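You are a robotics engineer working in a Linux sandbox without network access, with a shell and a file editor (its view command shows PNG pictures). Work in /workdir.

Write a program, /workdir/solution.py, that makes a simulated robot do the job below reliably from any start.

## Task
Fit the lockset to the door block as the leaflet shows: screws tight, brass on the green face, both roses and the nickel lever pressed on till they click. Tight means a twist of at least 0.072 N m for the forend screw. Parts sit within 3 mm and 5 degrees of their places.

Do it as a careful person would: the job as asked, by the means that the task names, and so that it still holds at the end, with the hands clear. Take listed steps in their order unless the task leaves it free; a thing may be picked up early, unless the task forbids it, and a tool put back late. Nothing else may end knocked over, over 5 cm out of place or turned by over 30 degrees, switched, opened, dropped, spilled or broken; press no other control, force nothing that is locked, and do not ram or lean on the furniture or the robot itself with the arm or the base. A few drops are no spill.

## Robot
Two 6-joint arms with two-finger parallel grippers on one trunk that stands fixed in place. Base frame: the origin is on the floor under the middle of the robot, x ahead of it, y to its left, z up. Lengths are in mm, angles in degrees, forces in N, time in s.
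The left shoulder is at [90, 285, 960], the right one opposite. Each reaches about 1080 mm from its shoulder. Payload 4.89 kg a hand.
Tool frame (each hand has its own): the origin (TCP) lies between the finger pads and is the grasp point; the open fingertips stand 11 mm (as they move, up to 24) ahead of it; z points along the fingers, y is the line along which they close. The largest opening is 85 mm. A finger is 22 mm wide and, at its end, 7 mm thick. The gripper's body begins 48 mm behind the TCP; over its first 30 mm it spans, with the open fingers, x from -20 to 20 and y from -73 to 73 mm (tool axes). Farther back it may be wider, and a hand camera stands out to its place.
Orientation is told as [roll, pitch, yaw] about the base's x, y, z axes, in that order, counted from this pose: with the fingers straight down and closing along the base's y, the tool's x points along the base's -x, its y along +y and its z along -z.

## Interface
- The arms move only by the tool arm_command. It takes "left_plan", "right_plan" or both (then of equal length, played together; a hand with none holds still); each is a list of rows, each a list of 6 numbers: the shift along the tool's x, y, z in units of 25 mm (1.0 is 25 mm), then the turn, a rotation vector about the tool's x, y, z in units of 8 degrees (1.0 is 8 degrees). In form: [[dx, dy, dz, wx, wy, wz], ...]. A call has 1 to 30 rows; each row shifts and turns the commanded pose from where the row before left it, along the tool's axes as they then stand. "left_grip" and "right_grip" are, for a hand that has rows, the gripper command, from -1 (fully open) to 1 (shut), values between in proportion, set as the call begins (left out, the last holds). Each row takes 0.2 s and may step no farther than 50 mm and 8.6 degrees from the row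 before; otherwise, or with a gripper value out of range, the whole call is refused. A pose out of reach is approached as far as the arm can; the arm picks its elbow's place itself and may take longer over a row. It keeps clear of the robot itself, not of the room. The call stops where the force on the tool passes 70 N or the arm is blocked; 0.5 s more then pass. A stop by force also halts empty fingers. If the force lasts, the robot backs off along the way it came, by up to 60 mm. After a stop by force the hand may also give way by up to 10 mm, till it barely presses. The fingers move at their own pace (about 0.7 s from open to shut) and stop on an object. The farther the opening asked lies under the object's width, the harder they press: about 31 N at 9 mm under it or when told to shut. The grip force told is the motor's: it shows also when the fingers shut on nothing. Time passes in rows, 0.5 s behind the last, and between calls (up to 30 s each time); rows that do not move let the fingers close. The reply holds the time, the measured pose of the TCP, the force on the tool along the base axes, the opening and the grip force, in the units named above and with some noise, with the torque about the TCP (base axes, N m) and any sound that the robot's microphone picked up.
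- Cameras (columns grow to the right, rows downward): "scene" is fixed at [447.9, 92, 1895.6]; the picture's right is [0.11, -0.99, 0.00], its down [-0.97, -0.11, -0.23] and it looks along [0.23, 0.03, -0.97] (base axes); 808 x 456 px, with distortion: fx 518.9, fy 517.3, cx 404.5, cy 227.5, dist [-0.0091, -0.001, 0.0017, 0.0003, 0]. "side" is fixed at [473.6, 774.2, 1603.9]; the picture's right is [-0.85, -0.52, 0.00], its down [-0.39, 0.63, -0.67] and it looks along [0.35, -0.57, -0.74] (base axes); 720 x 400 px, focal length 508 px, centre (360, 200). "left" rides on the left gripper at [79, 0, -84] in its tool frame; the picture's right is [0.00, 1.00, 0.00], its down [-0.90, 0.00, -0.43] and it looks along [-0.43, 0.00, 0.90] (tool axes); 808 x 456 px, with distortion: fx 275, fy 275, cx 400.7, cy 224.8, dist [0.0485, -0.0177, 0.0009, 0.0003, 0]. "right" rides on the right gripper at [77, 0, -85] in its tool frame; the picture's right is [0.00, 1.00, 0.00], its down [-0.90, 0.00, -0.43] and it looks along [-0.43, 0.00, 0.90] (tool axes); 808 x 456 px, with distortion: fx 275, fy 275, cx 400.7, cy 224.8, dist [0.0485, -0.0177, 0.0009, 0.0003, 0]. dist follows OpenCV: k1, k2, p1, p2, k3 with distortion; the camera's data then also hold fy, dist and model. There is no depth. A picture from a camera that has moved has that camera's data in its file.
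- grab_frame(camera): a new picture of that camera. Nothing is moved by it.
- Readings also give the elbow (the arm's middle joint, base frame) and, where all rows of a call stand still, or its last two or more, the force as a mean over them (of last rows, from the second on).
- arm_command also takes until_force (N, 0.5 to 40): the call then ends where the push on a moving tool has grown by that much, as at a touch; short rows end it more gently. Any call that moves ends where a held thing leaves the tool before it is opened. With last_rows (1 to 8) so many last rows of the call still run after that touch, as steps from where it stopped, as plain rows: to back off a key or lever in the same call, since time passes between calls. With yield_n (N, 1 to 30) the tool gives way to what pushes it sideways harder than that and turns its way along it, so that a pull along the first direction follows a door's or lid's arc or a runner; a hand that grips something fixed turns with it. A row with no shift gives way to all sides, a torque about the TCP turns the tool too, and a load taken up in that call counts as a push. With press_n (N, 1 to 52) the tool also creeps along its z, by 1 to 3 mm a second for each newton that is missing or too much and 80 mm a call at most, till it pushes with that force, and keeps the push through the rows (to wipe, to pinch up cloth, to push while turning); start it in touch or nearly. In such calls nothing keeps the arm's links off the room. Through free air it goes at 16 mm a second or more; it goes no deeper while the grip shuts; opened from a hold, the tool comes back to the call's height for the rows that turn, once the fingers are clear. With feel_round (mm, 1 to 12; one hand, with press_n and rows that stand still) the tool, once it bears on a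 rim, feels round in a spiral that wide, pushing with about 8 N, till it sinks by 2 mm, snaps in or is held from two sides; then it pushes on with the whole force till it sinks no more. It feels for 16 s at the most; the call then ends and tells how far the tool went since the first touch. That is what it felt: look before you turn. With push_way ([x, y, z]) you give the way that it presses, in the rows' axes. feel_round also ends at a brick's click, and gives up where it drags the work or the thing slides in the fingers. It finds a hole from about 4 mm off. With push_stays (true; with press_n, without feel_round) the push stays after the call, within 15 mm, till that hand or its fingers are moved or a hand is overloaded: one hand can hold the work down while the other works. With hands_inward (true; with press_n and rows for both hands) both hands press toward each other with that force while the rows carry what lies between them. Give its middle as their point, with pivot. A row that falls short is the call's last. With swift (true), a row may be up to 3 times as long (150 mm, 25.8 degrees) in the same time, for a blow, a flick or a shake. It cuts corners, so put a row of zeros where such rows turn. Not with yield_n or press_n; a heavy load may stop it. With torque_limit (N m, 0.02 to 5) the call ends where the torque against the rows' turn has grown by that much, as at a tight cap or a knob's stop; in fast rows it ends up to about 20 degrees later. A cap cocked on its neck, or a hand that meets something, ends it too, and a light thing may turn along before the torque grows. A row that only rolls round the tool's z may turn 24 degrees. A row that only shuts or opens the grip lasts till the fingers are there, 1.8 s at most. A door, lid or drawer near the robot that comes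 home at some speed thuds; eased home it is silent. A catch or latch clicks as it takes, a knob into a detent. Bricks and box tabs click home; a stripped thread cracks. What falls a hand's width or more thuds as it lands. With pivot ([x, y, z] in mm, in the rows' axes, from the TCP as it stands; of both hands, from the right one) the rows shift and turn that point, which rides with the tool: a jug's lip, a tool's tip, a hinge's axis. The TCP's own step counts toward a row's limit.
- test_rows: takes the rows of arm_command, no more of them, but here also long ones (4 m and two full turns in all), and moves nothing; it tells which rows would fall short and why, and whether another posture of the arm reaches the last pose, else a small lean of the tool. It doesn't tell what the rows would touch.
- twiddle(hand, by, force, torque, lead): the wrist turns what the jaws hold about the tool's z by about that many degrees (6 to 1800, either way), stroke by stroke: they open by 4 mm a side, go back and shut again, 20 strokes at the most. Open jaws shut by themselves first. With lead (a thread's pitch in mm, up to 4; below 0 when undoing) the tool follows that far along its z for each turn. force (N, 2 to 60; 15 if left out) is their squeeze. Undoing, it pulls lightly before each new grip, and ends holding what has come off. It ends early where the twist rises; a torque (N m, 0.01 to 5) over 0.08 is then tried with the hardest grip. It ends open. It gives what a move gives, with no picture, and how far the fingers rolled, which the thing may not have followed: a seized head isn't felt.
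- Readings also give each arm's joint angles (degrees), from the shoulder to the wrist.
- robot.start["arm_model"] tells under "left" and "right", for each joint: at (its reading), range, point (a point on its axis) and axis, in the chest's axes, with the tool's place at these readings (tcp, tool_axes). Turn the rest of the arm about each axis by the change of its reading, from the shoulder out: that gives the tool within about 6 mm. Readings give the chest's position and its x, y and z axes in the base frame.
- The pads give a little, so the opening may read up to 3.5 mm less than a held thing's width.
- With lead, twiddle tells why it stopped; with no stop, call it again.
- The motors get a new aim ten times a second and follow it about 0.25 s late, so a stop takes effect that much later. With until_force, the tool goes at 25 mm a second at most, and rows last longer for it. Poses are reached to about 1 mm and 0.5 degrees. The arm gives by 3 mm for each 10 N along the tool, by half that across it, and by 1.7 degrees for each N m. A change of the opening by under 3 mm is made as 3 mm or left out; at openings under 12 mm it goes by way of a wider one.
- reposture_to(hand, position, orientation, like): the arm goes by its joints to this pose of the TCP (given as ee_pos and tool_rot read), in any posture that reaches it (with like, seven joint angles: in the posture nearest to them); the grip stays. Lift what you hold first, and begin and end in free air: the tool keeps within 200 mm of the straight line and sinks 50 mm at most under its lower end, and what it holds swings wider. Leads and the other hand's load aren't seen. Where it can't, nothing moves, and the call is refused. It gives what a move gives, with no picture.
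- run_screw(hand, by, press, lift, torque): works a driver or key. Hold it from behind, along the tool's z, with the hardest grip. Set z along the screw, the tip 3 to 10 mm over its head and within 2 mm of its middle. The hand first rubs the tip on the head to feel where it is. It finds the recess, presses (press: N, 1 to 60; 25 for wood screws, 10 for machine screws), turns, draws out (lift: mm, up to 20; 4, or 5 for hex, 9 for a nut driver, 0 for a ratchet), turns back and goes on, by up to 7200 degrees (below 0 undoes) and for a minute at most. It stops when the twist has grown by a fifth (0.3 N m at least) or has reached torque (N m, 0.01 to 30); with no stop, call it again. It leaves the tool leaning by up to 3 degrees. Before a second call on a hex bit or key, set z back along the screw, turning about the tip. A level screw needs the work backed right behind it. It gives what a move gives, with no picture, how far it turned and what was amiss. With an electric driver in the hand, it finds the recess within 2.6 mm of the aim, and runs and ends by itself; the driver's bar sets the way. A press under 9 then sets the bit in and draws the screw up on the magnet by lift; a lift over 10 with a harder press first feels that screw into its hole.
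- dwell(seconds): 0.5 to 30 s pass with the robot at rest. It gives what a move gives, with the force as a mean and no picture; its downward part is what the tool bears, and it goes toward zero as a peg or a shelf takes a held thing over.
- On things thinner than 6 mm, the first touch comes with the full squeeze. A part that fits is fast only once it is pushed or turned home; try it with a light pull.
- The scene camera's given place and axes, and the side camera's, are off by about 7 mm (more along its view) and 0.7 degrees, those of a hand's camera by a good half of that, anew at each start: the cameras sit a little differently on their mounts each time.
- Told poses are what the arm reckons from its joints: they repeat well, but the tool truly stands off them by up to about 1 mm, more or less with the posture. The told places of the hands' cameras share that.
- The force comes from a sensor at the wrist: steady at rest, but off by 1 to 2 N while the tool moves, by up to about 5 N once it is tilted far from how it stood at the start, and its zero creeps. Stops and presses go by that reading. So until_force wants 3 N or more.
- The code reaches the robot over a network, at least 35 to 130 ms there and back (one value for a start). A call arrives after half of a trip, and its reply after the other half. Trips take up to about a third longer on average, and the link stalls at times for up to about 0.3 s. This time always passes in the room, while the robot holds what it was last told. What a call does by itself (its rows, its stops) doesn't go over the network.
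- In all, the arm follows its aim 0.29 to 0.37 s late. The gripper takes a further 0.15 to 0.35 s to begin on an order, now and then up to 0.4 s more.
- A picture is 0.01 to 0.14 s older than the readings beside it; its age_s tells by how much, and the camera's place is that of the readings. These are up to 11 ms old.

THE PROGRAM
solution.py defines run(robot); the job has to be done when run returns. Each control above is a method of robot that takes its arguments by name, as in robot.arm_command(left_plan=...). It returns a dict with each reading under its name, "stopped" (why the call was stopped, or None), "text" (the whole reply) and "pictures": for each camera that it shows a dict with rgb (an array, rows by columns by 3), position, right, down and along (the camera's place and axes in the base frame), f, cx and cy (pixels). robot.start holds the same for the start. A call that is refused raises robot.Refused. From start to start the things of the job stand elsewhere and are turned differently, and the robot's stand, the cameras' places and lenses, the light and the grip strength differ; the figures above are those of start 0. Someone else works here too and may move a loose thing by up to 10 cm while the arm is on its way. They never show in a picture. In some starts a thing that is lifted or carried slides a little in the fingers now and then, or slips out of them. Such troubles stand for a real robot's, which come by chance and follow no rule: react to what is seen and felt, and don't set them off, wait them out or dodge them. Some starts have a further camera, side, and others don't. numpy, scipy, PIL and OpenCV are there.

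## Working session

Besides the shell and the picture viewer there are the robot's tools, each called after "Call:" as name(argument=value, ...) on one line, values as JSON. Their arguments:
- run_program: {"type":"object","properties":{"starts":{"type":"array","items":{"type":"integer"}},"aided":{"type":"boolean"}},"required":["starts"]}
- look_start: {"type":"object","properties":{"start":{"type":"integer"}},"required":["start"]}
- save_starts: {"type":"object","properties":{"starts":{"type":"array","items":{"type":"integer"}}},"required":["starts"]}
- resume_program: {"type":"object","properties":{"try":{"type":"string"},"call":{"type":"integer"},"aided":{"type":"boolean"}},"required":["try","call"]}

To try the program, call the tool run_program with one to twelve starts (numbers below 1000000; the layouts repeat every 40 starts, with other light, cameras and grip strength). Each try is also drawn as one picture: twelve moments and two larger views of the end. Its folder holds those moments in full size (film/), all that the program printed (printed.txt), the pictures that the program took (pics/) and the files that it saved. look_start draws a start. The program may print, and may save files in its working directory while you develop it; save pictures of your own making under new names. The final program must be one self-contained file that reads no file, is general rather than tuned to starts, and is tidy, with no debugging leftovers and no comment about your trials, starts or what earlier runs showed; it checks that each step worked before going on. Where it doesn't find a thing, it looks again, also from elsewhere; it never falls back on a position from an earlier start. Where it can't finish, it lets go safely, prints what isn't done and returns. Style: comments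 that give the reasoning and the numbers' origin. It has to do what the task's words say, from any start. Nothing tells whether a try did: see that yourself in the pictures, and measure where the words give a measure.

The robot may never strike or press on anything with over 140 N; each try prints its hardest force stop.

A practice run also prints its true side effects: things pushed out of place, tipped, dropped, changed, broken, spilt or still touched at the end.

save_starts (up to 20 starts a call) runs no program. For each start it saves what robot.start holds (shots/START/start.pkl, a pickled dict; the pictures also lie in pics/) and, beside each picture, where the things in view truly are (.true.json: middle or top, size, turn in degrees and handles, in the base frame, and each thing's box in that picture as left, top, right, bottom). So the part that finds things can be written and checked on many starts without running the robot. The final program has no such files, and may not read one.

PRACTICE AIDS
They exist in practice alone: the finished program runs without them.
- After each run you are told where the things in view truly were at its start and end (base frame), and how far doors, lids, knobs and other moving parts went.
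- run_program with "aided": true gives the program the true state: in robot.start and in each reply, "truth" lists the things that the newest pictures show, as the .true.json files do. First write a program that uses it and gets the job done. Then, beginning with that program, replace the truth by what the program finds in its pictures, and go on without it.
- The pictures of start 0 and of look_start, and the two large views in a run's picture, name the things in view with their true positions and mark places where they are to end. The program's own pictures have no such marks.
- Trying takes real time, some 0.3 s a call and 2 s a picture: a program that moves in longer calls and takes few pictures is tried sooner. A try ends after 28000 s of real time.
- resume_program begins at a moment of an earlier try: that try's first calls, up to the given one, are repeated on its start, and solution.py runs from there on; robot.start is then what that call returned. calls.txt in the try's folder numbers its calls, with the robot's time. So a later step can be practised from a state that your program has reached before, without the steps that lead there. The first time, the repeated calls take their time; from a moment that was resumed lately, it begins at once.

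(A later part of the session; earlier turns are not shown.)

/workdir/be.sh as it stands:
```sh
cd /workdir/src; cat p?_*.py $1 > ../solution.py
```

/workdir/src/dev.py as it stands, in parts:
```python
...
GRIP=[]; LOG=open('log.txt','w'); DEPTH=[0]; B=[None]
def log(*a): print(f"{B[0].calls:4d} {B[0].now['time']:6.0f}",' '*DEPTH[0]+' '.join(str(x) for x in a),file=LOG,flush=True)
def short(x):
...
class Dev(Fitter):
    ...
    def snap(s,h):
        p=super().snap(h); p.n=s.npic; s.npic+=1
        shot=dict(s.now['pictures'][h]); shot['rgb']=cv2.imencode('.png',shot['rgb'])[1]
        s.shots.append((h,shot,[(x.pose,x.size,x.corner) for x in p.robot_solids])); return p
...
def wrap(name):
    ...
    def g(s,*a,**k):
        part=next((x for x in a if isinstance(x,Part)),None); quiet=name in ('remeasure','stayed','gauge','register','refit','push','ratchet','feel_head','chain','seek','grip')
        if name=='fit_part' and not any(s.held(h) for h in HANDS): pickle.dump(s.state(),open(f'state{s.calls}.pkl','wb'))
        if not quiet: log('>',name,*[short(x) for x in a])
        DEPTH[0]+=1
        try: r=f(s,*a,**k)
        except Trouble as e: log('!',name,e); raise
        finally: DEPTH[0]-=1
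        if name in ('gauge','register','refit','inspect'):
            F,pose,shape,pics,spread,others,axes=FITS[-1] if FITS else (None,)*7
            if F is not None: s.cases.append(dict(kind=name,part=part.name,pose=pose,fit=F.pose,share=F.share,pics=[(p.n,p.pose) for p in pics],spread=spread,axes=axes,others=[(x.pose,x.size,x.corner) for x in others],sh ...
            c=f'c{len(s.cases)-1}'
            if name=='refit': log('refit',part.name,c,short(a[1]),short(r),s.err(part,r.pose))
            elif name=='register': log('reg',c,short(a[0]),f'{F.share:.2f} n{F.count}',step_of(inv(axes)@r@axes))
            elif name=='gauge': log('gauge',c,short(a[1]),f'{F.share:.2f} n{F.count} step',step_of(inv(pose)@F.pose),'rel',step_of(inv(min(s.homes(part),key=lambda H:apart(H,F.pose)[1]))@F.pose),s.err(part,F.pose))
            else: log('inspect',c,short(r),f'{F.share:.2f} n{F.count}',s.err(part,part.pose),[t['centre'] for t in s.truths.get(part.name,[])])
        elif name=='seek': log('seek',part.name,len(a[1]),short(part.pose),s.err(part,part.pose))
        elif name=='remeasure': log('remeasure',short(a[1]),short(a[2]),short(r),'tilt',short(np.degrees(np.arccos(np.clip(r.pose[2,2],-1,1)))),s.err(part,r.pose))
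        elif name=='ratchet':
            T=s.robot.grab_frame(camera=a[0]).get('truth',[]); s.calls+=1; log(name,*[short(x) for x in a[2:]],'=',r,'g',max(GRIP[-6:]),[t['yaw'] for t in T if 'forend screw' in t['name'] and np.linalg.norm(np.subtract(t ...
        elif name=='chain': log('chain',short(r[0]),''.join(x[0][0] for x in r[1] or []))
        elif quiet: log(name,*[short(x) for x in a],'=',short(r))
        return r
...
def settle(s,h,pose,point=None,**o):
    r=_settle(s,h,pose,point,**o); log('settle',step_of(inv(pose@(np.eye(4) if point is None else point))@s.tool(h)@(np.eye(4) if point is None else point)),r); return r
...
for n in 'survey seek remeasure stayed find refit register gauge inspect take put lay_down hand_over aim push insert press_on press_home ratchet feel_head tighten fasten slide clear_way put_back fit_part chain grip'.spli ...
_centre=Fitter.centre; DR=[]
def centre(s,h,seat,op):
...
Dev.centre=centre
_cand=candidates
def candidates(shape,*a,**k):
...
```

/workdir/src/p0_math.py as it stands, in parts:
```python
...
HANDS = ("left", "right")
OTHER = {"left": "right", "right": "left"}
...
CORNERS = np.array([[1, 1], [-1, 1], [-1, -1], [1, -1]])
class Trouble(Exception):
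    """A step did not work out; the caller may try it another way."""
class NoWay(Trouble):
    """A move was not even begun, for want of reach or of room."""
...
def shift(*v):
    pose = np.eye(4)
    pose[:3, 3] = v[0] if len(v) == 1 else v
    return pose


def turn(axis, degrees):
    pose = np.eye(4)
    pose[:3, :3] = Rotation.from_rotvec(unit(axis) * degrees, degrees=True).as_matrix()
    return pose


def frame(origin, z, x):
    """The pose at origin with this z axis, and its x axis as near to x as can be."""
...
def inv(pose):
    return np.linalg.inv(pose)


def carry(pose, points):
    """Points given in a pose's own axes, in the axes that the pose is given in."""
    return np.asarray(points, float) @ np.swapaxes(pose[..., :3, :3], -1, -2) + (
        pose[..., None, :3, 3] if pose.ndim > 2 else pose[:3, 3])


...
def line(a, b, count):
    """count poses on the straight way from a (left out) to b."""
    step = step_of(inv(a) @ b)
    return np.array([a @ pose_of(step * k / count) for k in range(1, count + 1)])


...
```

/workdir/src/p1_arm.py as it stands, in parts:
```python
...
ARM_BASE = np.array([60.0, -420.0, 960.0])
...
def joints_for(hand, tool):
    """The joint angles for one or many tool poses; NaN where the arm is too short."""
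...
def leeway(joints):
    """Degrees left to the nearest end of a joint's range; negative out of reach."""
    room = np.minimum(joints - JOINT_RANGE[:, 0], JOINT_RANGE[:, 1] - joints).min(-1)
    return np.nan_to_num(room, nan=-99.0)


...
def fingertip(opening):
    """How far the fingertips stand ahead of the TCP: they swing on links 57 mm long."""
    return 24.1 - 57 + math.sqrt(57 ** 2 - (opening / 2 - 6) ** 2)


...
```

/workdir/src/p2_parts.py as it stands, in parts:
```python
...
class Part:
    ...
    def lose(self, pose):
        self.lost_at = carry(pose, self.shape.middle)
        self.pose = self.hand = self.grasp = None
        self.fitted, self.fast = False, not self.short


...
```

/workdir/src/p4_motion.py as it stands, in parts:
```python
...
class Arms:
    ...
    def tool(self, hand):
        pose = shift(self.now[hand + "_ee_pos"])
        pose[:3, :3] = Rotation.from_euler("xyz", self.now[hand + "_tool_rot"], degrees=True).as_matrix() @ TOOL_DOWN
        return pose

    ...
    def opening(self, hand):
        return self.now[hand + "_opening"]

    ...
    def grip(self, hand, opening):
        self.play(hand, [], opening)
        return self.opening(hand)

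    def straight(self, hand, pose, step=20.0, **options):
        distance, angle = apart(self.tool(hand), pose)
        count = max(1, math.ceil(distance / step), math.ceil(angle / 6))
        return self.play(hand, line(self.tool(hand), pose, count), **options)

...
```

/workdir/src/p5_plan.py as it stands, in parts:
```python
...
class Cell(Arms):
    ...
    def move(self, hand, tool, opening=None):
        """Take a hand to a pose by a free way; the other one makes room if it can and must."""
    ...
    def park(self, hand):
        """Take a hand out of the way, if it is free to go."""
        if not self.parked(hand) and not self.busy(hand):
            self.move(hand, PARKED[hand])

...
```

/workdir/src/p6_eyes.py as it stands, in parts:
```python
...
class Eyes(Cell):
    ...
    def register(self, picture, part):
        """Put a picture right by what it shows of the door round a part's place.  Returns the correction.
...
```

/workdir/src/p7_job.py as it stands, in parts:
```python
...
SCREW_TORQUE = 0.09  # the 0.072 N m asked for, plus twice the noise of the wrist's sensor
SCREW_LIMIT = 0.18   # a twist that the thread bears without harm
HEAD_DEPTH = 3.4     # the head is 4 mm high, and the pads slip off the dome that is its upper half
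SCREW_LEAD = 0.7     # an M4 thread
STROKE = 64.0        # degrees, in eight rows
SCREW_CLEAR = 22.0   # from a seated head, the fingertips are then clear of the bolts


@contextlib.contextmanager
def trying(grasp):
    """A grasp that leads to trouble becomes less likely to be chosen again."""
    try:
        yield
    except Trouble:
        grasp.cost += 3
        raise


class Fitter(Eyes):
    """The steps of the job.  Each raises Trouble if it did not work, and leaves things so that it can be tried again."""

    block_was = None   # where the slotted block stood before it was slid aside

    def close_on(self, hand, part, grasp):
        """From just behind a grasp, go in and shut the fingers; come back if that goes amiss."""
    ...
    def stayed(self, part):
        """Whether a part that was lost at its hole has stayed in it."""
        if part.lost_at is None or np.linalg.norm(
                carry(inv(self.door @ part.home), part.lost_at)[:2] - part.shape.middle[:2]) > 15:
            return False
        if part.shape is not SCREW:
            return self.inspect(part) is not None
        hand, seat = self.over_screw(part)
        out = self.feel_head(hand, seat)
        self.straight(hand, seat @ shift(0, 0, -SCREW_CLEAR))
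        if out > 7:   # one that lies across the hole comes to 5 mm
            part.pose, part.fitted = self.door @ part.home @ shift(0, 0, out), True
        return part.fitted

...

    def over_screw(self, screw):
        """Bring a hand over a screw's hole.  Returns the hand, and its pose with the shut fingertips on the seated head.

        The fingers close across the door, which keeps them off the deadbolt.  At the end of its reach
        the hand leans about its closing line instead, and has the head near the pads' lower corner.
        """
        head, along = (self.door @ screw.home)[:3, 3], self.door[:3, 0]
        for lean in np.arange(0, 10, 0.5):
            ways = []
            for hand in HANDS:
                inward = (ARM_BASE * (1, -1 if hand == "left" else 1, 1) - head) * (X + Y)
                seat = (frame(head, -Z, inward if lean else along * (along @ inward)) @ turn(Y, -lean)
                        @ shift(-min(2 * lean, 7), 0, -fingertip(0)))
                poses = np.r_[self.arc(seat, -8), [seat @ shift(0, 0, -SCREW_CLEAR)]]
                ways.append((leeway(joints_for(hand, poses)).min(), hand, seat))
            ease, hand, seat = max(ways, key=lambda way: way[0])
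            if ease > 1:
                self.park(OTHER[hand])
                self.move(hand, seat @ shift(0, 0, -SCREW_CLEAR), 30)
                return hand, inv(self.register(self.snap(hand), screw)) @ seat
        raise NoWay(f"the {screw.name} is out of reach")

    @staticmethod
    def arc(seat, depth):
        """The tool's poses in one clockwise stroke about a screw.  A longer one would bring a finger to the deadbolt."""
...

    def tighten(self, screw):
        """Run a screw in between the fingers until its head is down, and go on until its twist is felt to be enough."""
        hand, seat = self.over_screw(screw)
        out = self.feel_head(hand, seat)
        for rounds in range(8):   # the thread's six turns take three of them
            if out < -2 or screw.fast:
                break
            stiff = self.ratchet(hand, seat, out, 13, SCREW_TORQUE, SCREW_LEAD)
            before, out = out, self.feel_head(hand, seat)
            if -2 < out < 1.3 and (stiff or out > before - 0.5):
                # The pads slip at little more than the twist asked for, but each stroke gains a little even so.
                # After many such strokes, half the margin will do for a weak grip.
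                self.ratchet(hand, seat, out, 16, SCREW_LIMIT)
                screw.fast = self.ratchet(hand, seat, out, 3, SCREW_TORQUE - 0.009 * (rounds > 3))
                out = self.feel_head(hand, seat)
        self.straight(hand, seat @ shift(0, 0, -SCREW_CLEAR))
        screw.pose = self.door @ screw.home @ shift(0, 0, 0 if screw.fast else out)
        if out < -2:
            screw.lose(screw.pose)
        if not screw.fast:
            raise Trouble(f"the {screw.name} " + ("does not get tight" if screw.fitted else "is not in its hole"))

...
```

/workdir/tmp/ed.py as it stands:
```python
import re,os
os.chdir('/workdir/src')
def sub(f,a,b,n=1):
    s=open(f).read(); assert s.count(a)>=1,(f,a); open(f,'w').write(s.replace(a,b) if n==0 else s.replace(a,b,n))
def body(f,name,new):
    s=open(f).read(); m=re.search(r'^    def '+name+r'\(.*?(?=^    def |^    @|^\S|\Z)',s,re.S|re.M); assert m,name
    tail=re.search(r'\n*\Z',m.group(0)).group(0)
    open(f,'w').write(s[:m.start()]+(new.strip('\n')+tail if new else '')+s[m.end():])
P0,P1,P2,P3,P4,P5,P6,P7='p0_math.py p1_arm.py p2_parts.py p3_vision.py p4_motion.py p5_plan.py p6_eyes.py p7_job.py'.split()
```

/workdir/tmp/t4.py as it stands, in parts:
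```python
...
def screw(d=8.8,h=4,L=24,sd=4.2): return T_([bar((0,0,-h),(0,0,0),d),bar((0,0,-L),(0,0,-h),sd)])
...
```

```bash
cd /workdir; cat src/p6_eyes.py
```

```text
# ---------------------------------------------------------------------------
# Looking about.
# ---------------------------------------------------------------------------

def camera_turns():
    """Many ways to hold a camera that looks level or downward along its z."""
    turns = np.tile(np.eye(4), (4000, 1, 1))
    turns[:, :3, :3] = Rotation.random(len(turns), random_state=2).as_matrix()
    return turns[turns[:, 2, 2] < 0.1]


# The share of a shape's lines that lie on edges: from which a find is taken as it is, from
# which it is taken after a close look, and from which a thing known to be there is measured.
SURE, LIKELY, FAINTLY = 0.72, 0.5, 0.35
CAMERA_TURNS = camera_turns()
# The spots where a loose part may lie within the arms' reach, in the door's axes.
TABLE_SPOTS = np.array([(x, y, 5 - DOOR_HEIGHT) for x in range(-185, 260, 30) for y in range(-555, 560, 30)], float)
# The spots where a fallen one's middle may be: on the table, the clamp's foot, the two blocks or the door.
FALL_SPOTS = np.array([(x, y, z - DOOR_HEIGHT) for x in range(-194, 300, 8) for y in range(-600, 600, 8)
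                       for z in (5, 16, 24, 48, 185)], float)


class Eyes(Cell):
    """The arms as bearers of cameras."""

    def __init__(self, robot):
        super().__init__(robot)
        self.pictures = []
        self.mounts = {hand: np.eye(4) for hand in HANDS}   # from each camera's told place to its true one
        self.glare = dict.fromkeys(HANDS, 0.0)
        self.lenses = {}                                     # each camera's told place in its tool's axes
        for hand in HANDS:
            shot = robot.start["pictures"].get(hand) or self.call("grab_frame", camera=hand)["pictures"][hand]
            self.lenses[hand] = inv(self.tool(hand)) @ frame(shot["position"], shot["along"], shot["right"])

    def arm(self, hand):
        return arm_solids(hand, self.joints(hand), self.tool(hand), self.opening(hand))

    def snap(self, hand):
        shot = self.call("grab_frame", camera=hand)["pictures"][hand]
        picture = Picture(hand, shot, self.arm("left") + self.arm("right"))
        picture.pose = picture.told @ self.mounts[hand]
        self.glare[hand] += (picture.glare - self.glare[hand]) / 3
        self.pictures = self.pictures[-29:] + [picture]
        return picture

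    def look(self, hands, points, distance, way=-Z, unlike=(), across=(), but=None):
        """Take a picture of these points with one of these hands.

        It is taken from about this far, as nearly along way and at right angles to the ways
        in across as can be, and from another side than the pictures in unlike.  but is the
        part that the points lie on.
        """
        views = []
        for hand in hands:
            other, opening = OTHER[hand], self.opening(hand) if self.held(hand) else 85
            farther = np.repeat([1, 1.3, 1.7], len(CAMERA_TURNS))
            aims = np.tile(CAMERA_TURNS, (3, 1, 1))
            aims[:, :3, 3] = points.mean(0) - aims[:, :3, 2] * distance * farther[:, None]
            cameras = aims @ turn(X, -11)   # the fingers stand in the picture's lower part
            tools = cameras @ inv(self.lenses[hand])
            joints = joints_for(hand, tools)
            worth = (aims[:, :3, 2] @ way - sum((aims[:, :3, 2] @ v) ** 2 for v in across) - 0.5 * np.log(farther)
                     - 0.5 * self.glare[hand] - np.nan_to_num(np.abs(joints - self.joints(hand)) @ JOINT_COST) / 2500)
            for picture in unlike:
                alike = aims[:, :3, 2] @ unit(points.mean(0) - picture.pose[:3, 3])
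                worth -= 0.4 * np.exp(8 * (alike - 1)) + 0.06 * cameras[:, :3, 0] @ picture.pose[:3, 0] / len(unlike)
            order = [k for k in np.argsort(-worth) if leeway(joints[k]) > 8][:400]
            if not order:
                continue
            busy = self.busy(other)
            space = Space(hand, self.riding(hand, opening), self.solids(), self.bulk(other) if busy else None)
            others = self.things(but) + (self.arm(other) if busy else [])
            for k in np.array(order)[space.clearance(joints[order]) > 15][:60]:
                local = carry(inv(cameras[k]), points)
                seen = (np.abs(local[:, :2]) < local[:, 2:] * (1.3, 0.75)).all(1) & ~hidden(
                    points, cameras[k][:3, 3], others + [s.at(tools[k]) for s in hand_solids(opening)])
                views.append((worth[k] + 1.5 * seen.mean(), hand, tools[k], opening))
        for _, hand, tool, opening in sorted(views, key=lambda view: -view[0])[:4]:
            try:
                self.park(OTHER[hand])
                self.move(hand, tool, None if self.held(hand) else opening)
                return self.snap(hand)
            except NoWay:
                continue
        raise NoWay("no camera can be brought to a place with a view")

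    def explore(self, pictures, tried, near=None):
        """Look at the spot of the table that these pictures show worst, and that is not among tried.

        Spots near the given place come first, or else those near the door.
        """
        spots, others = carry(self.door, TABLE_SPOTS), self.things()
        far = np.abs(TABLE_SPOTS[:, 1]) / 2000 if near is None else np.linalg.norm((spots - near)[:, :2], axis=1) / 500
        shown = np.where(Solids(others).distance(spots) < 12, np.inf, far)
        for picture in pictures:
            eye = picture.pose[:3, 3]
            seen = picture.project(spots)[1] & ~hidden(spots, eye, others + picture.robot_solids)
            shown += seen * sharpness(eye[2] - TABLE, ((spots - eye) ** 2).sum(1)) * (1 - 0.8 * picture.glare)
        for spot in tried:
            shown += 0.7 * (np.linalg.norm(spots - spot, axis=1) < 120)
        tried.append(spots[shown.argmin()])
        around = (np.linalg.norm(spots - tried[-1], axis=1) < 130) & (shown < shown.min() + 0.4)
        pictures.append(self.look(HANDS, spots[around], 400))

    def find_door(self):
        """Look down on the table from high up, and from further places until the door is seen."""
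        for count, (hand, y) in enumerate((("left", 200), ("right", -80), ("left", 480), ("right", -350),
                                           ("left", -50), ("right", 200))):
            self.move(hand, frame((620, y, 1140), -Z, -X) @ turn(Y, -12), 85)
            self.snap(hand)
            if count:
                overhead = Overhead(self.pictures, shift(420, -600, TABLE), (800, 1400), [])
                fits = [fit(DOOR, pose @ turn(Z, half), [picture], (8, 8, 5, 0.7, 0.7, 3))
                        for pose in overhead.search(DOOR, shift(0, 0, DOOR_HEIGHT), 3) for half in (0, 180)
                        for picture in best_views(DOOR, pose, self.pictures, [], 2)]
                best = max(fits, key=lambda seen: seen.share * min(seen.count, 300))
                if best.share > 0.7 and best.count > 250:
                    return frame((*best.pose[:2, 3], TABLE + DOOR_HEIGHT), Z, best.pose[:3, 0])
        raise Trouble("the door block is not to be seen")

    def survey(self):
        """Find the door, calibrate the cameras on it, and take pictures of all the table."""
        self.door = self.find_door()
        points = carry(self.door, [(x, y, z) for x in (-125, 0, 125) for y in (-25, 25) for z in (2, -110)])
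        for hand in HANDS:
            taken = []
            for distance in (300, 380, 300, 380):
                taken.append(self.look([hand], points, distance, unlike=taken))
        for _ in range(2):
            self.door, self.mounts = calibrate(self.pictures, self.door)
        pictures, tried = list(self.pictures), []
        for _ in range(6):
            self.explore(pictures, tried)
        self.take_stock(pictures, tried)
        self.unknown = 0

    def take_stock(self, pictures, tried):
        """Find all things whose places are not known, taking more pictures while one is missing.

        The large ones come first, so that their edges are not taken for those of small ones.
        """
        for part in self.furniture + sorted(self.parts, key=lambda part: -part.shape.radius):
            doubtful = []
            for more, least in ((0, SURE), (2, SURE - 0.08), (3, LIKELY + 0.05), (3, LIKELY), (2, LIKELY - 0.08)):
                if self.where(part) is None:
                    for _ in range(more):
                        self.explore(pictures, tried, part.lost_at)
                    self.seek(part, pictures, doubtful)
                    best = max(doubtful, key=part.credit, default=None)
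                    if part.pose is None and best and part.credit(best) > (min(least, LIKELY) if part.lost_at is None else least):
                        part.pose = best.pose
            if part.shape is TOOL_BLOCK and all(tall.pose is not None for tall in self.furniture[:2]):
                self.unknown = min(self.unknown, 110)   # the lock in its block is the tallest of the rest

    def seek(self, part, pictures, doubtful):
        """Seek a thing in these pictures, and look closer at what may be it.  What stays in doubt is added to doubtful."""
        lock, block = self.parts[0], self.furniture[2]
        patch, yaws = (self.door @ TABLE_CORNER, TABLE_SIZE), (0, 360)
        if part.shape is LEAFLET:
            patch, yaws = (self.door @ LEAFLET_PATCH[0], LEAFLET_PATCH[1]), (-35, 35)
        if part in (lock, block) and self.where(lock) is None:
            for seen in candidates(LOADED_BLOCK, block.rests, pictures, self.things(but=block), patch)[:1]:
                if seen.share > SURE:
                    block.pose, lock.pose = seen.pose, seen.pose @ LOCK_IN_BLOCK
                    return
        others, fallen = self.things(), part in self.parts and part.lost_at is not None
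        found = candidates(part.shape, part.rests, pictures, others, patch, part.brass, yaws)[:3]
        if fallen:
            strays, spots = self.strays(part, pictures), carry(self.door, FALL_SPOTS)
            gap = Solids(strays.others).distance(spots)
            spots = spots[(gap > 1) & (np.minimum(gap, spots[:, 2] - TABLE) < 5 + 0.3 * part.shape.radius)]
            odds = np.exp(-np.linalg.norm((spots - part.lost_at)[:, :2], axis=1) / 1000)
            found += self.leaning(part, strays, [strays.search(part.shape, spot)
                                                 for spot in strays.heaps(spots, odds, 0.7 * part.shape.radius, 8)])
        looks = 0
        for seen in sorted(found, key=part.credit, reverse=True):
            if looks == 3 or any(part.same(seen.pose, other.pose) and other.share > seen.share - 0.1 for other in doubtful):
                continue
            if part in self.parts and (fallen or seen.share < SURE):
                close, looks = [], looks + 1
                for _ in range(2):
                    with contextlib.suppress(NoWay):
                        close.append(self.look_at(part, seen.pose, close))
                pictures += close
                seen = self.remeasure(part, seen.pose, close)
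            if part.credit(seen) > SURE:
                part.pose = seen.pose
                return
            doubtful.append(seen)

    def strays(self, part, pictures):
        """The edges in these pictures that nothing but this part accounts for."""
        plain, busy = [(DOOR, self.door)], [FLOOR.at(self.door)]
        for other in self.parts + self.furniture:
            if other is not part and self.where(other) is not None:
                if other in self.furniture[2:] or (other.fitted and other.shape is LOCK):
                    plain.append((other.shape, other.pose))
                else:
                    busy += other.shape.at(self.where(other))
        return Strays(pictures, plain, busy)

    @staticmethod
    def leaning(part, strays, fits):
        """Those of these free fits that can be of a fallen part.  With the freedom to lean, any fit gains some 0.04."""
        return [seen._replace(share=seen.share - 0.04) for seen in fits
                if seen.share > FAINTLY and gaps(part.shape, seen.pose[None], strays.others)[0] > -4
                and of_colour(part.brass, part.shape, seen.pose, strays.pictures, strays.others)]

    def remeasure(self, part, pose, pictures):
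        """The best fit of a part near this pose in close pictures."""
        if not pictures:
            return Fit(pose, 0.0, 0, None)
        others, middle, reach = self.things(but=part), carry(pose, part.shape.middle), 20 + part.shape.radius
        patch = shift(*middle[:2] - reach, TABLE), (2 * reach, 2 * reach)
        fits = candidates(part.shape, part.rests, pictures, others, patch, part.brass)
        if part.lost_at is None:
            fits.append(fit_lying(part.shape, pose, pictures, others))
        else:
            strays = self.strays(part, pictures)
            fits += self.leaning(part, strays, [strays.search(part.shape, middle), fit_free(part.shape, pose, pictures, others)])
        return max(fits, key=lambda seen: seen.share, default=Fit(pose, 0.0, 0, None))

    def look_at(self, part, pose, unlike=(), **options):
        points = carry(pose, part.shape.balls[::1 + len(part.shape.balls) // 20, :3])
        return self.look([hand for hand in HANDS if not self.busy(hand)], points, 160 + 1.2 * part.shape.radius,
                         unlike=unlike, but=part, **options)

    def refit(self, part, pictures):
        """Fit a lying thing anew.  If it is not plainly where it was, someone may have moved it by up to 10 cm."""
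        others = self.things(but=part)
        seen = fit_lying(part.shape, part.pose, pictures, others, 3.0)
        if seen.share < SURE:
            reach = 110 + part.shape.radius
            patch = shift(*carry(part.pose, part.shape.middle)[:2] - reach, TABLE), (2 * reach, 2 * reach)
            for elsewhere in candidates(part.shape, part.rests, pictures, others, patch, part.brass)[:1]:
                if elsewhere.share > max(seen.share + 0.12, LIKELY):
                    return elsewhere
        return seen

    def review(self, pictures, but=None):
        """Note it if these pictures show a loose thing plainly elsewhere than it was thought to be."""
        for part in self.furniture[1:] + self.parts:
            if part is not but and part.pose is not None and not part.fitted:
                middle = carry(part.pose, part.shape.middle)
                if any(p.project(middle[None])[1][0] and np.linalg.norm(p.pose[:3, 3] - middle) < 400 for p in pictures):
                    seen = self.refit(part, pictures)
                    if seen.share > SURE and np.linalg.norm(carry(seen.pose, part.shape.middle) - middle) > 8:
                        part.pose = seen.pose

    def find(self, part):
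        """Seek a missing thing: round the place where it was lost, then all over the table."""
        pictures = []
        if part.lost_at is not None:
            points = np.c_[part.lost_at[:2] + 90 * np.r_[CORNERS, [[0, 0]]], np.full(5, TABLE + 5)]
            for _ in range(3):
                pictures.append(self.look(HANDS, points, 330, unlike=pictures))
            self.review(pictures)
        self.take_stock(pictures, [])
        if part.pose is None:
            raise Trouble(f"the {part.name} is nowhere to be seen")

    def register(self, picture, part):
        """Put a picture right by what it shows of the door round a part's place.  Returns the correction.

        That takes out what the arm misjudges of its own pose, and what is left of the camera's error.
        """
        fitted = [other for other in self.parts if other.fitted and other is not part]
        pieces = [(DOOR, np.eye(4))] + [(other.shape, inv(self.door) @ other.pose) for other in fitted]
        solids, marks = [], []
        for shape, pose in pieces:
            cover = Solids(shape.at(pose))
            marks = [m for m in marks if cover.distance(m.pose[None, :3, 3])[0] > 0.3] + [m.at(pose) for m in shape.marks]
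            solids += shape.at(pose)
        others = self.things(but=DOOR) + (part.shape.at(part.pose) if part.fitted else [])
        seen = fit(Shape(solids, marks), self.door, [picture], (1.5, 1.5, 1.5, 0.3, 0.3, 0.3), others, self.door @ part.home)
        correction = self.door @ inv(seen.pose) if seen.share > LIKELY and seen.count > 60 else np.eye(4)
        picture.pose = correction @ picture.pose
        picture.robot_solids = [s.at(correction) for s in picture.robot_solids]
        return correction

    def gauge(self, part, pictures, correction=np.eye(4)):
        """Measure how a part really lies in its hand, whose pose is off by correction.  Returns whether it was seen.

        The flat pads let it slide between them and turn about their closing line, but little else.
        """
        tool, others = correction @ self.tool(part.hand), self.things(but=part)
        pose, pads = tool @ inv(part.grasp.pose), tool @ shift(0, 0, fingertip(part.grasp.width) - 6)
        seen = fit(part.shape, pose, pictures, (1.5, 0.7, 1.5, 1, 2.5, 1), others, pads)
        for swing in (0, 25, -25, 50, -50, 75, -75):
            if seen.share < (LIKELY if swing else SURE - 0.1):
                farther = fit(part.shape, pads @ turn(Y, swing) @ inv(pads) @ pose, pictures, (5, 1, 5, 3, 12, 3), others, pads)
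                seen = farther if farther.share > max(seen.share + 0.1, LIKELY * bool(swing)) else seen
        if seen.share > FAINTLY:
            step = step_of(inv(pose) @ seen.pose)
            step[5] *= part.shape not in (ROSE, SCREW)   # how a round part is turned cannot be seen
            part.grasp = part.grasp.but(inv(pose @ pose_of(step)) @ tool)
        return seen.share > FAINTLY

    def inspect(self, part):
        """How far a part in the door is from home, seen from two sides; None if it is not there."""
        home = self.door @ part.home
        pose = part.pose if part.fitted else home
        pictures = []
        for _ in range(2):
            pictures.append(self.look_at(part, pose, pictures, way=-0.5 * unit(Z + home[:3, 2]), across=[0.75 * home[:3, 2]]))
            self.register(pictures[-1], part)
        others = self.things(but=part)
        outs = [carry(inv(home), pose[:3, 3])[2]] if part.fitted else np.arange(0, part.stroke - 4, 10)
        seen = max((fit(part.shape, home @ shift(0, 0, out), pictures, (0.6, 0.6, 4, 0.7, 0.7, 0.7), others) for out in outs),
                   key=lambda seen: seen.share)
        if seen.share < (FAINTLY if part.fitted else SURE):
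            return None
        out = carry(inv(home), seen.pose[:3, 3])[2]
        part.pose, part.fitted = home @ shift(0, 0, out), True
        return out
```

```bash
cd /workdir; cp -r src src_bak8; cd tmp; cat > e10.py <<'E'
from ed import *
import re
sub(P7,'''HEAD_DEPTH = 3.4     # the head is 4 mm high, and the pads slip off the dome that is its upper half
''','')
sub(P7,'''SCREW_CLEAR = 22.0   # from a seated head, the fingertips are then clear of the bolts
''','''SCREW_CLEAR = 22.0   # from a seated head, the fingertips are then clear of the bolts
HEAD_HEIGHT = 3.5    # a seated head over the door; the pads slip off its dome unless they reach 2.6 mm down
ROUND_HEAD = 14.0    # the opening in which the fingers go round a head


def stroke_about(head, lean):
    """The tool's poses in one clockwise stroke, with the shut fingertips on the screw's head whose axes these are.

    A longer stroke would bring a finger to the deadbolt.  The more the hand leans about its closing
    line, the nearer the head is to the pads' lower corner, where they reach farthest down its side.
    """
    leaning = turn(Y, -lean) @ shift(-np.clip(1.5 * lean, -8.5, 8.5), 0, -fingertip(0))
    return np.array([head @ turn(Z, angle) @ leaning for angle in np.linspace(-STROKE / 2, STROKE / 2, 9)])


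def lowest(tool):
    """The height of the lowest corner of the fingertips as they go round a head."""
    return carry(tool, np.c_[CORNERS * (11, ROUND_HEAD / 2 + 7), np.full(4, fingertip(ROUND_HEAD))])[:, 2].min()
''')
sub(P7,'''        hand, seat = self.over_screw(part)
        out = self.feel_head(hand, seat)
        self.straight(hand, seat @ shift(0, 0, -SCREW_CLEAR))
''','''        out = self.feel_head(*self.over_screw(part))
''')
body(P7,'over_screw','''
    def over_screw(self, screw):
        """Bring a hand over a screw's hole.  Returns the hand, and strokes about the seated head that lean more and more.

        The fingers close across the door and lean over the lock, which keeps their ends off its bolts.
        At the end of its reach the hand has to lean from the first, and toward its shoulder.
        """
        top, along = (self.door @ screw.home)[:3, 3], self.door[:3, 0]
        for least in np.arange(0, 10, 0.5):
            ways = []
            for hand in HANDS:
                inward = (ARM_BASE * (1, -1 if hand == "left" else 1, 1) - top) * (X + Y)
                head = frame(top, -Z, inward if least else along * (along @ inward))
                side = np.sign(inward @ (self.door[:3, 3] - top))
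                strokes = np.array([stroke_about(head, side * (least + more)) for more in np.arange(0, 8, 0.5)])
                poses = shift(0, 0, SCREW_CLEAR) @ strokes[[0, -1]]
                ways.append((leeway(joints_for(hand, poses)).min(), hand, strokes))
            ease, hand, strokes = max(ways, key=lambda way: way[0])
            if ease > 1:
                self.park(OTHER[hand])
                self.move(hand, shift(0, 0, SCREW_CLEAR) @ strokes[0, 4], 30)
                return hand, shift(top - carry(self.register(self.snap(hand), screw), top)) @ strokes
        raise NoWay(f"the {screw.name} is out of reach")
''')
s=open(P7).read()
s=re.sub(r'    @staticmethod\n    def arc\(.*?\n\n','',s,1,re.S); open(P7,'w').write(s)
body(P7,'feel_head','''
    def feel_head(self, hand, strokes):
        """Set the shut fingertips on a screw's head.  Returns how high it stands over its seat: -4 on the bare forend."""
        seat = strokes[0, 4]
        self.grip(hand, 0)
        self.settle(hand, shift(0, 0, 12) @ seat, until_force=5)
        self.straight(hand, shift(0, 0, -4) @ seat, 2, until_force=4)
        out = self.tool(hand)[2, 3] - seat[2, 3]
        self.straight(hand, shift(0, 0, SCREW_CLEAR) @ seat)
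        return out
''')
body(P7,'centre','''
    def skim(self, hand, strokes, margin):
        """Lower the open fingers round a screw's head.  Returns a stroke in which they pass this margin over the door.

        They must not rub on it, so they feel for it and rise again.  The tool's heights lie about
        a millimetre apart: it is sent to the middle of the next one, and a lean makes up the rest.
        """
        seat = strokes[0, 4]
        self.grip(hand, ROUND_HEAD)
        self.settle(hand, shift(0, 0, 12) @ seat, until_force=5)
        self.straight(hand, shift(0, 0, -HEAD_HEIGHT - 3) @ seat, 2, until_force=4)
        door = lowest(self.tool(hand))
        if abs(door - self.door[2, 3]) > 2.3:
            self.straight(hand, shift(0, 0, SCREW_CLEAR) @ seat)
            raise Trouble("the fingers do not get down round the screw's head")
        for _ in range(10):
            clear = lowest(self.tool(hand)) > door + margin
            self.play(hand, [shift(0, 0, 0.33) @ self.tool(hand)])
            if clear:
                break
        level = strokes.copy()
        level[..., 2, 3] = self.tool(hand)[2, 3]
        return min(level, key=lambda stroke: abs(lowest(stroke[0]) - door - margin))
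''')
body(P7,'ratchet','''
    def ratchet(self, hand, strokes, margin, count, torque):
        """Turn a screw between the fingers, in so many strokes at most.  Returns whether the twist rose so high.

        The head draws the tool aside, so the rows count from where it was sent, not from where it is.
        """
        stroke, stopped = self.skim(hand, strokes, margin), None
        sent = self.tool(hand)
        for _ in range(count):
            if stopped or self.play(hand, line(sent, stroke[0], 11), start=sent, until_force=15):
                break
            before = self.tool(hand)
            if 7 < self.grip(hand, 0) < 11:
                drawn = carry(inv(before), self.tool(hand)[:3, 3])[1] * before[:3, 1] * (X + Y)
                stopped = self.play(hand, stroke[1:], start=stroke[0], torque_limit=torque)
                sent, stroke = stroke[-1], shift(drawn / 2) @ stroke
            if not 7 < self.opening(hand) < 11:
                stopped = "the head is not between the pads"
            self.grip(hand, ROUND_HEAD)
        self.straight(hand, shift(0, 0, SCREW_CLEAR) @ self.tool(hand))
        return "torque" in str(stopped)
''')
body(P7,'tighten','''
    def tighten(self, screw):
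        """Run a screw in between the fingers until its head is down, and go on until its twist is felt to be enough."""
        hand, strokes = self.over_screw(screw)
        out = self.feel_head(hand, strokes)
        for margin in (0.4, 0.4, 0.3, 0.2, 0.1):
            if out > 1.3:
                self.ratchet(hand, strokes, margin, math.ceil(out / SCREW_LEAD * 360 / STROKE), SCREW_TORQUE)
                out = self.feel_head(hand, strokes)
            if -2 < out <= 1.3 and not screw.fast:
                # The pads slip at little more than the twist asked for, but each stroke gains a little even so.
                # After many such strokes, half the margin will do for a weak grip.
                self.ratchet(hand, strokes, margin, 16, SCREW_LIMIT)
                screw.fast = self.ratchet(hand, strokes, margin, 3, SCREW_TORQUE - 0.009 * (margin < 0.35))
                out = self.feel_head(hand, strokes)
        screw.pose = self.door @ screw.home @ shift(0, 0, 0 if screw.fast else out)
        if out <= -2:
            screw.lose(screw.pose)
        if not screw.fast:
            raise Trouble(f"the {screw.name} " + ("does not get tight" if screw.fitted else "is not in its hole"))
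''')
D='dev.py'
s=open(D).read()
a=s.index('_centre=Fitter.centre'); b=s.index('_cand=candidates')
s=s[:a]+'''_skim=Fitter.skim; DOORZ=[None]; _lowest=lowest; LOWS=[]
def lowest(t):
    r=_lowest(t); LOWS.append(r); return r
def skim(s,h,strokes,margin):
    LOWS.clear(); DOORZ[0]=None; r=_skim(s,h,strokes,margin); DOORZ[0]=LOWS[0]; s.lows=[]
    lean=lambda T: np.degrees(np.arccos(min(-T[2,2],1)))
    log('skim door %.2f seat %.2f'%(LOWS[0],carry(strokes[0,4],(0,0,fingertip(0)))[2]),'rise',[round(float(x-LOWS[0]),2) for x in LOWS[1:-len(strokes)]],'lean %.1f -> %.1f'%(lean(strokes[0,4]),lean(r[0])),'low %.2f'%(_lowest(r[0])-LOWS[0])); return r
Dev.skim=skim
_play=Fitter.play
def play(s,h,poses,*a,**k):
    r=_play(s,h,poses,*a,**k)
    if k.get('start') is not None:
        s.lows.append(_lowest(s.tool(h))-DOORZ[0]); log('grip c','ret' if 'until_force' in k else 'stroke','low %.2f'%s.lows[-1],(s.tool(h)-poses[-1])[:3,3],s.now[h+'_contact_force'],s.now[h+'_ft_torque'][2],s.opening(h))
    return r
Dev.play=play
'''+s[b:]
s=s.replace("log(name,*[short(x) for x in a[2:]],'=',r,'g',max(GRIP[-6:]),","log(name,*a[2:],'=',r,'n',len(s.lows)//2,'low %.2f..%.2f'%(min(s.lows),max(s.lows)),'g',max(GRIP[-6:]),").replace("np.subtract(t['centre'],a[1][:3,3]))<60","np.subtract(t['centre'],a[1][0,4,:3,3]))<60")
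s=s.replace("        elif name=='chain':","        elif name=='feel_head': log(name,'%.2f'%r,'top %.2f'%(r+a[1][0,4,2,3]+(a[1][0,4]@[np.clip(1.5*np.degrees(np.arcsin(-a[1][0,4,2,0])),-8.5,8.5),0,fingertip(0),0])[2]))\n        elif name=='chain':")
open(D,'w').write(s)
E
python e10.py; cd ..; sh be.sh dev.py; python -c "import solution"; grep -n "def feel_head" -B3 -A12 src/p7_job.py; ls runs/058_start23 runs/058_start35 runs/057_start8 runs/057_start29
```

```text
306-                return hand, shift(top - carry(self.register(self.snap(hand), screw), top)) @ strokes
307-        raise NoWay(f"the {screw.name} is out of reach")
308-
309:    def feel_head(self, hand, strokes):
310-        """Set the shut fingertips on a screw's head.  Returns how high it stands over its seat: -4 on the bare forend."""
311-        seat = strokes[0, 4]
312-        self.grip(hand, 0)
313-        self.settle(hand, shift(0, 0, 12) @ seat, until_force=5)
314-        self.straight(hand, shift(0, 0, -4) @ seat, 2, until_force=4)
315-        out = self.tool(hand)[2, 3] - seat[2, 3]
316-        self.straight(hand, shift(0, 0, SCREW_CLEAR) @ seat)
317-        return out
318-
319-    def skim(self, hand, strokes, margin):
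320-        """Lower the open fingers round a screw's head.  Returns a stroke in which they pass this margin over the door.
321-
runs/057_start29:
calls.txt
dump.pkl
film
film.png
log.txt
pics
printed.txt
solution.py
state365.pkl
state46.pkl
state635.pkl
state656.pkl
state683.pkl
state69.pkl
state706.pkl
state765.pkl
state856.pkl

runs/057_start8:
calls.txt
dump.pkl
film
film.png
log.txt
pics
printed.txt
solution.py
state377.pkl
state45.pkl
state667.pkl
state68.pkl
state691.pkl
state712.pkl
state741.pkl
state802.pkl
state820.pkl
state874.pkl

runs/058_start23:
calls.txt
dump.pkl
film
film.png
log.txt
pics
printed.txt
solution.py
state347.pkl
state45.pkl
state612.pkl
state634.pkl
state656.pkl
state67.pkl
state680.pkl
state724.pkl
state786.pkl

runs/058_start35:
calls.txt
dump.pkl
film
film.png
log.txt
pics
printed.txt
solution.py
state102.pkl
state112.pkl
state125.pkl
state423.pkl
state47.pkl
state689.pkl
state69.pkl
state714.pkl
state735.pkl
state758.pkl
state79.pkl
state815.pkl
state860.pkl
state91.pkl/workdir/tmp/e10.py:55: DeprecationWarning: 'count' is passed as positional argument
  s=re.sub(r'    @staticmethod\n    def arc\(.*?\n\n','',s,1,re.S); open(P7,'w').write(s)
```

Call:
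run_program(starts=[23,29], aided=true)

```text
start 23: the program ran to its end; ended at 1622 s after 750 calls; force stops 0; side effects: none; picture: runs/061_start23/film.png
truly, at the start (base frame, mm): mortise lock middle [920.0, 152.0, 780.0], turned -83.0 degrees; brass lever middle [753.0, 251.0, 729.0], turned -1.0 degrees; thumbturn cylinder middle [810.0, -224.0, 757.0], turned 134.0 degrees; forend screw middle [995.0, -45.0, 723.0], turned -39.0 degrees; forend screw middle [699.0, 80.0, 723.0], turned -162.0 degrees; brass rose middle [876.0, 338.0, 725.0], turned 48.0 degrees; nickel rose middle [820.0, -130.0, 725.0], turned 134.0 degrees; nickel lever middle [748.0, -400.0, 729.0], turned -117.0 degrees
truly, at the end (base frame, mm): mortise lock middle [820.0, -20.0, 869.0], turned -90.0 degrees; brass lever middle [850.0, -3.0, 797.0], turned -90.0 degrees; thumbturn cylinder middle [793.0, -33.0, 842.0], turned -90.0 degrees; forend screw middle [888.0, -20.0, 892.0], turned -132.0 degrees; forend screw middle [752.0, -20.0, 892.0], turned 120.0 degrees; brass rose middle [850.0, 7.0, 843.0], turned 0.0 degrees; nickel rose middle [850.0, -47.0, 843.0], turned 0.0 degrees; nickel lever middle [850.0, -81.0, 797.0], turned -21.0 degrees
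truly, parts that move: way bar (green end pushed in: it drives in; red: o slides from -5 (shut) to 5 (open) mm: 5 at the start, 5 to 5 on the way, 5 at the end; electric cross screwdriver shaft turns from 0 (shut) to 360 (open) degrees: -0 at the start, -0 to -0 on the way, -0 at the end
LEFT [] time 1622.2 calls 749 pics 78 cpu 59
OFF [] grip 36.6

start 29: the program ran to its end; ended at 1881 s after 826 calls; force stops 0; side effects: none; picture: runs/061_start29/film.png
truly, at the start (base frame, mm): mortise lock middle [892.0, 269.0, 780.0], turned -99.0 degrees; brass lever middle [717.0, 349.0, 729.0], turned -5.0 degrees; thumbturn cylinder middle [695.0, 132.0, 757.0], turned -130.0 degrees; forend screw middle [983.0, 42.0, 723.0], turned 148.0 degrees; forend screw middle [716.0, 205.0, 723.0], turned 84.0 degrees; brass rose middle [981.0, 162.0, 725.0], turned -161.0 degrees; nickel rose middle [893.0, 174.0, 725.0], turned -167.0 degrees; nickel lever middle [841.0, -295.0, 729.0], turned -127.0 degrees; drilled block middle [730.0, -100.0, 729.0], turned -90.0 degrees
truly, at the end (base frame, mm): mortise lock middle [820.0, 80.0, 869.0], turned -90.0 degrees; brass lever middle [851.0, 97.0, 797.0], turned -95.0 degrees; thumbturn cylinder middle [793.0, 67.0, 842.0], turned 90.0 degrees; forend screw middle [888.0, 80.0, 892.0], turned 167.0 degrees; forend screw middle [752.0, 80.0, 892.0], turned 122.0 degrees; brass rose middle [850.0, 107.0, 843.0], turned 0.0 degrees; nickel rose middle [850.0, 53.0, 843.0], turned 180.0 degrees; nickel lever middle [851.0, 19.0, 797.0], turned -4.0 degrees
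truly, parts that move: way bar (green end pushed in: it drives in; red: o slides from -5 (shut) to 5 (open) mm: 5 at the start, 5 to 5 on the way, 5 at the end; electric cross screwdriver shaft turns from 0 (shut) to 360 (open) degrees: -0 at the start, -0 to -0 on the way, -0 at the end
LEFT [] time 1880.7 calls 825 pics 78 cpu 49
OFF [] grip 32.6
```

```bash
cd /workdir; for r in 061_start23 061_start29; do grep -E 'skim|ratchet|feel_head|tighten' runs/$r/log.txt | sed -E 's/ +/ /g' | cut -c1-170; echo; done; grep 'grip c' runs/061_start23/log.txt | sed -E 's/ +/ /g' | sed -n '1,8p;66,76p'
```

```text
 114 296 > tighten far forend screw
 120 306 feel_head 4.91 top 908.88
 127 316 skim door 899.70 seat 905.30 rise [0.0, 0.0, 0.0, 1.4] lean 9.0 -> 16.5 low 0.78
 265 626 ratchet 0.4 40 0.09 = True n 34 low -0.05..1.08 g 36.2 [-112.0]
 269 633 feel_head 0.11 top 904.08
 276 643 skim door 899.80 seat 905.30 rise [0.0, 0.0, 0.0, 0.9] lean 9.0 -> 15.0 low 0.38
 282 654 ratchet 0.4 16 0.18 = False n 1 low 0.55..3.05 g 35.9 [-132.0]
 289 664 skim door 899.91 seat 905.30 rise [0.0, 0.0, 0.0, 0.9] lean 9.0 -> 14.5 low 0.41
 295 672 ratchet 0.4 3 0.09 = True n 1 low 0.16..0.22 g 36.2 [-132.0]
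 300 680 feel_head 0.11 top 904.08
 321 723 > tighten near forend screw
 328 739 feel_head 4.86 top 908.62
 335 749 skim door 900.05 seat 903.75 rise [0.0, 0.0, 0.0, 1.1] lean 0.0 -> 4.5 low 0.37
 377 836 ratchet 0.4 40 0.09 = True n 10 low -0.16..1.01 g 36.1 [-124.0]
 381 843 feel_head 3.26 top 907.02
 388 852 skim door 899.97 seat 903.75 rise [0.0, 0.0, 0.0, 1.0] lean 0.0 -> 3.5 low 0.42
 434 951 ratchet 0.4 27 0.09 = True n 11 low 0.18..0.98 g 35.5 [-87.0]
 440 961 feel_head 1.86 top 905.62
 447 971 skim door 900.01 seat 903.75 rise [0.0, 0.0, 0.0, 0.8] lean 0.0 -> 2.5 low 0.34
 505 1087 ratchet 0.3 15 0.09 = True n 14 low -0.15..1.14 g 35.7 [134.0]
 509 1093 feel_head 0.26 top 904.02
 516 1103 skim door 900.05 seat 903.75 rise [0.0, 0.0, 0.0, 0.88] lean 0.0 -> 4.5 low 0.27
 562 1211 ratchet 0.3 16 0.18 = False n 11 low 0.09..0.89 g 36.0 [120.0]
 570 1222 skim door 900.04 seat 903.75 rise [0.0, 0.0, 0.0, 0.98] lean 0.0 -> 4.0 low 0.26
 576 1232 ratchet 0.3 3 0.081 = True n 1 low 0.14..0.45 g 35.9 [120.0]
 580 1238 feel_head 0.16 top 903.92

 105 257 > tighten far forend screw
 112 274 feel_head 5.52 top 909.23
 119 284 skim door 900.32 seat 903.81 rise [0.0, 0.0, 0.0, 1.0] lean 2.0 -> 6.0 low 0.38
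 261 602 ratchet 0.4 45 0.09 = True n 35 low -0.49..0.63 g 32.2 [-172.0]
 265 609 feel_head 0.32 top 904.03
 272 620 skim door 900.26 seat 903.81 rise [0.0, 0.0, 0.0, 1.1] lean 2.0 -> 7.0 low 0.39
 338 775 ratchet 0.4 16 0.18 = False n 16 low -0.40..0.45 g 32.4 [166.0]
 345 786 skim door 900.10 seat 903.81 rise [0.0, 0.1, 0.1, 1.4] lean 2.0 -> 9.0 low 0.38
 351 794 ratchet 0.4 3 0.09 = True n 1 low 0.27..0.37 g 31.9 [166.0]
 355 801 feel_head 0.42 top 904.13
 374 843 > tighten near forend screw
 380 855 feel_head 5.10 top 908.82
 387 865 skim door 900.08 seat 903.71 rise [0.0, 0.0, 0.0, 1.3] lean 0.0 -> 5.5 low 0.39
 533 1187 ratchet 0.4 42 0.09 = True n 36 low -0.18..0.62 g 32.2 [139.0]
 538 1195 feel_head 0.40 top 904.12
 545 1205 skim door 900.42 seat 903.71 rise [0.0, 0.0, 0.0, 1.0] lean 0.0 -> 4.0 low 0.38
 611 1361 ratchet 0.4 16 0.18 = False n 16 low -0.20..0.64 g 32.2 [122.0]
 618 1372 skim door 900.24 seat 903.71 rise [0.0, 0.0, 0.0, 1.0] lean 0.0 -> 4.0 low 0.36
 624 1380 ratchet 0.4 3 0.09 = True n 1 low 0.49..0.56 g 32.3 [122.0]
 628 1387 feel_head 0.30 top 904.02

 128 319 grip c ret low 0.76 [-0.5 0. -0. ] [0.2, -0.4, 0.5] 0.0 14.0
 130 323 grip c stroke low 0.48 [-0.3 0.3 -0.3] [0.5, -1.3, 1.2] 0.02 8.7
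 132 327 grip c ret low 0.84 [ 0.1 -0. 0.1] [0.1, -0.5, 0.7] 0.0 13.7
 134 331 grip c stroke low 0.56 [-0.2 0.5 -0.2] [0.1, 2.5, 1.1] 0.0 8.7
 136 336 grip c ret low 0.60 [ 0.4 -0.1 -0.2] [-0.3, -0.3, 0.6] -0.02 13.7
 138 340 grip c stroke low 0.22 [-0.1 0.6 -0.5] [-0.3, 1.8, 1.0] 0.03 8.7
 140 344 grip c ret low 0.37 [ 0. -0.8 -0.4] [0.1, -0.1, 0.8] -0.01 13.7
 142 348 grip c stroke low 1.08 [-0.6 0.5 0.4] [-3.9, 1.6, 1.4] 0.01 8.7
 258 613 grip c stroke low 0.15 [ 2.5 -1.8 -0.6] [-4.4, 4.0, 4.4] 0.06 8.7
 260 618 grip c ret low 0.14 [ 4.7 -4.4 -0.6] [0.9, 0.0, 4.2] 0.01 14.3
 262 623 grip c stroke low 0.28 [ 3.1 -2.3 -0.5] [1.2, -2.0, 2.3] 0.04 8.7
 277 646 grip c ret low 0.55 [0.4 0.4 0.2] [0.1, -0.7, 0.5] -0.02 14.0
 279 651 grip c stroke low 3.05 [0.6 0.5 2.7] [0.7, -1.6, 6.2] 0.05 0.0
 290 667 grip c ret low 0.16 [ 0.4 -0.2 -0.2] [-0.3, -0.7, 0.9] -0.01 14.0
 292 669 grip c stroke low 0.22 [-0.5 1.5 -0.2] [-0.1, -1.7, 1.0] -0.08 8.7
 336 752 grip c ret low 0.30 [ 0.4 -0.4 -0.1] [0.9, 0.3, 0.1] -0.03 14.0
 338 756 grip c stroke low 0.29 [-0. 0.7 -0.1] [1.4, 0.9, 0.4] -0.01 8.7
 340 760 grip c ret low 0.49 [-0.2 0.4 0.1] [0.6, 0.2, 0.3] -0.03 13.7
 342 764 grip c stroke low -0.00 [-0.2 0.6 -0.4] [2.6, -1.0, 0.6] -0.01 8.7
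```

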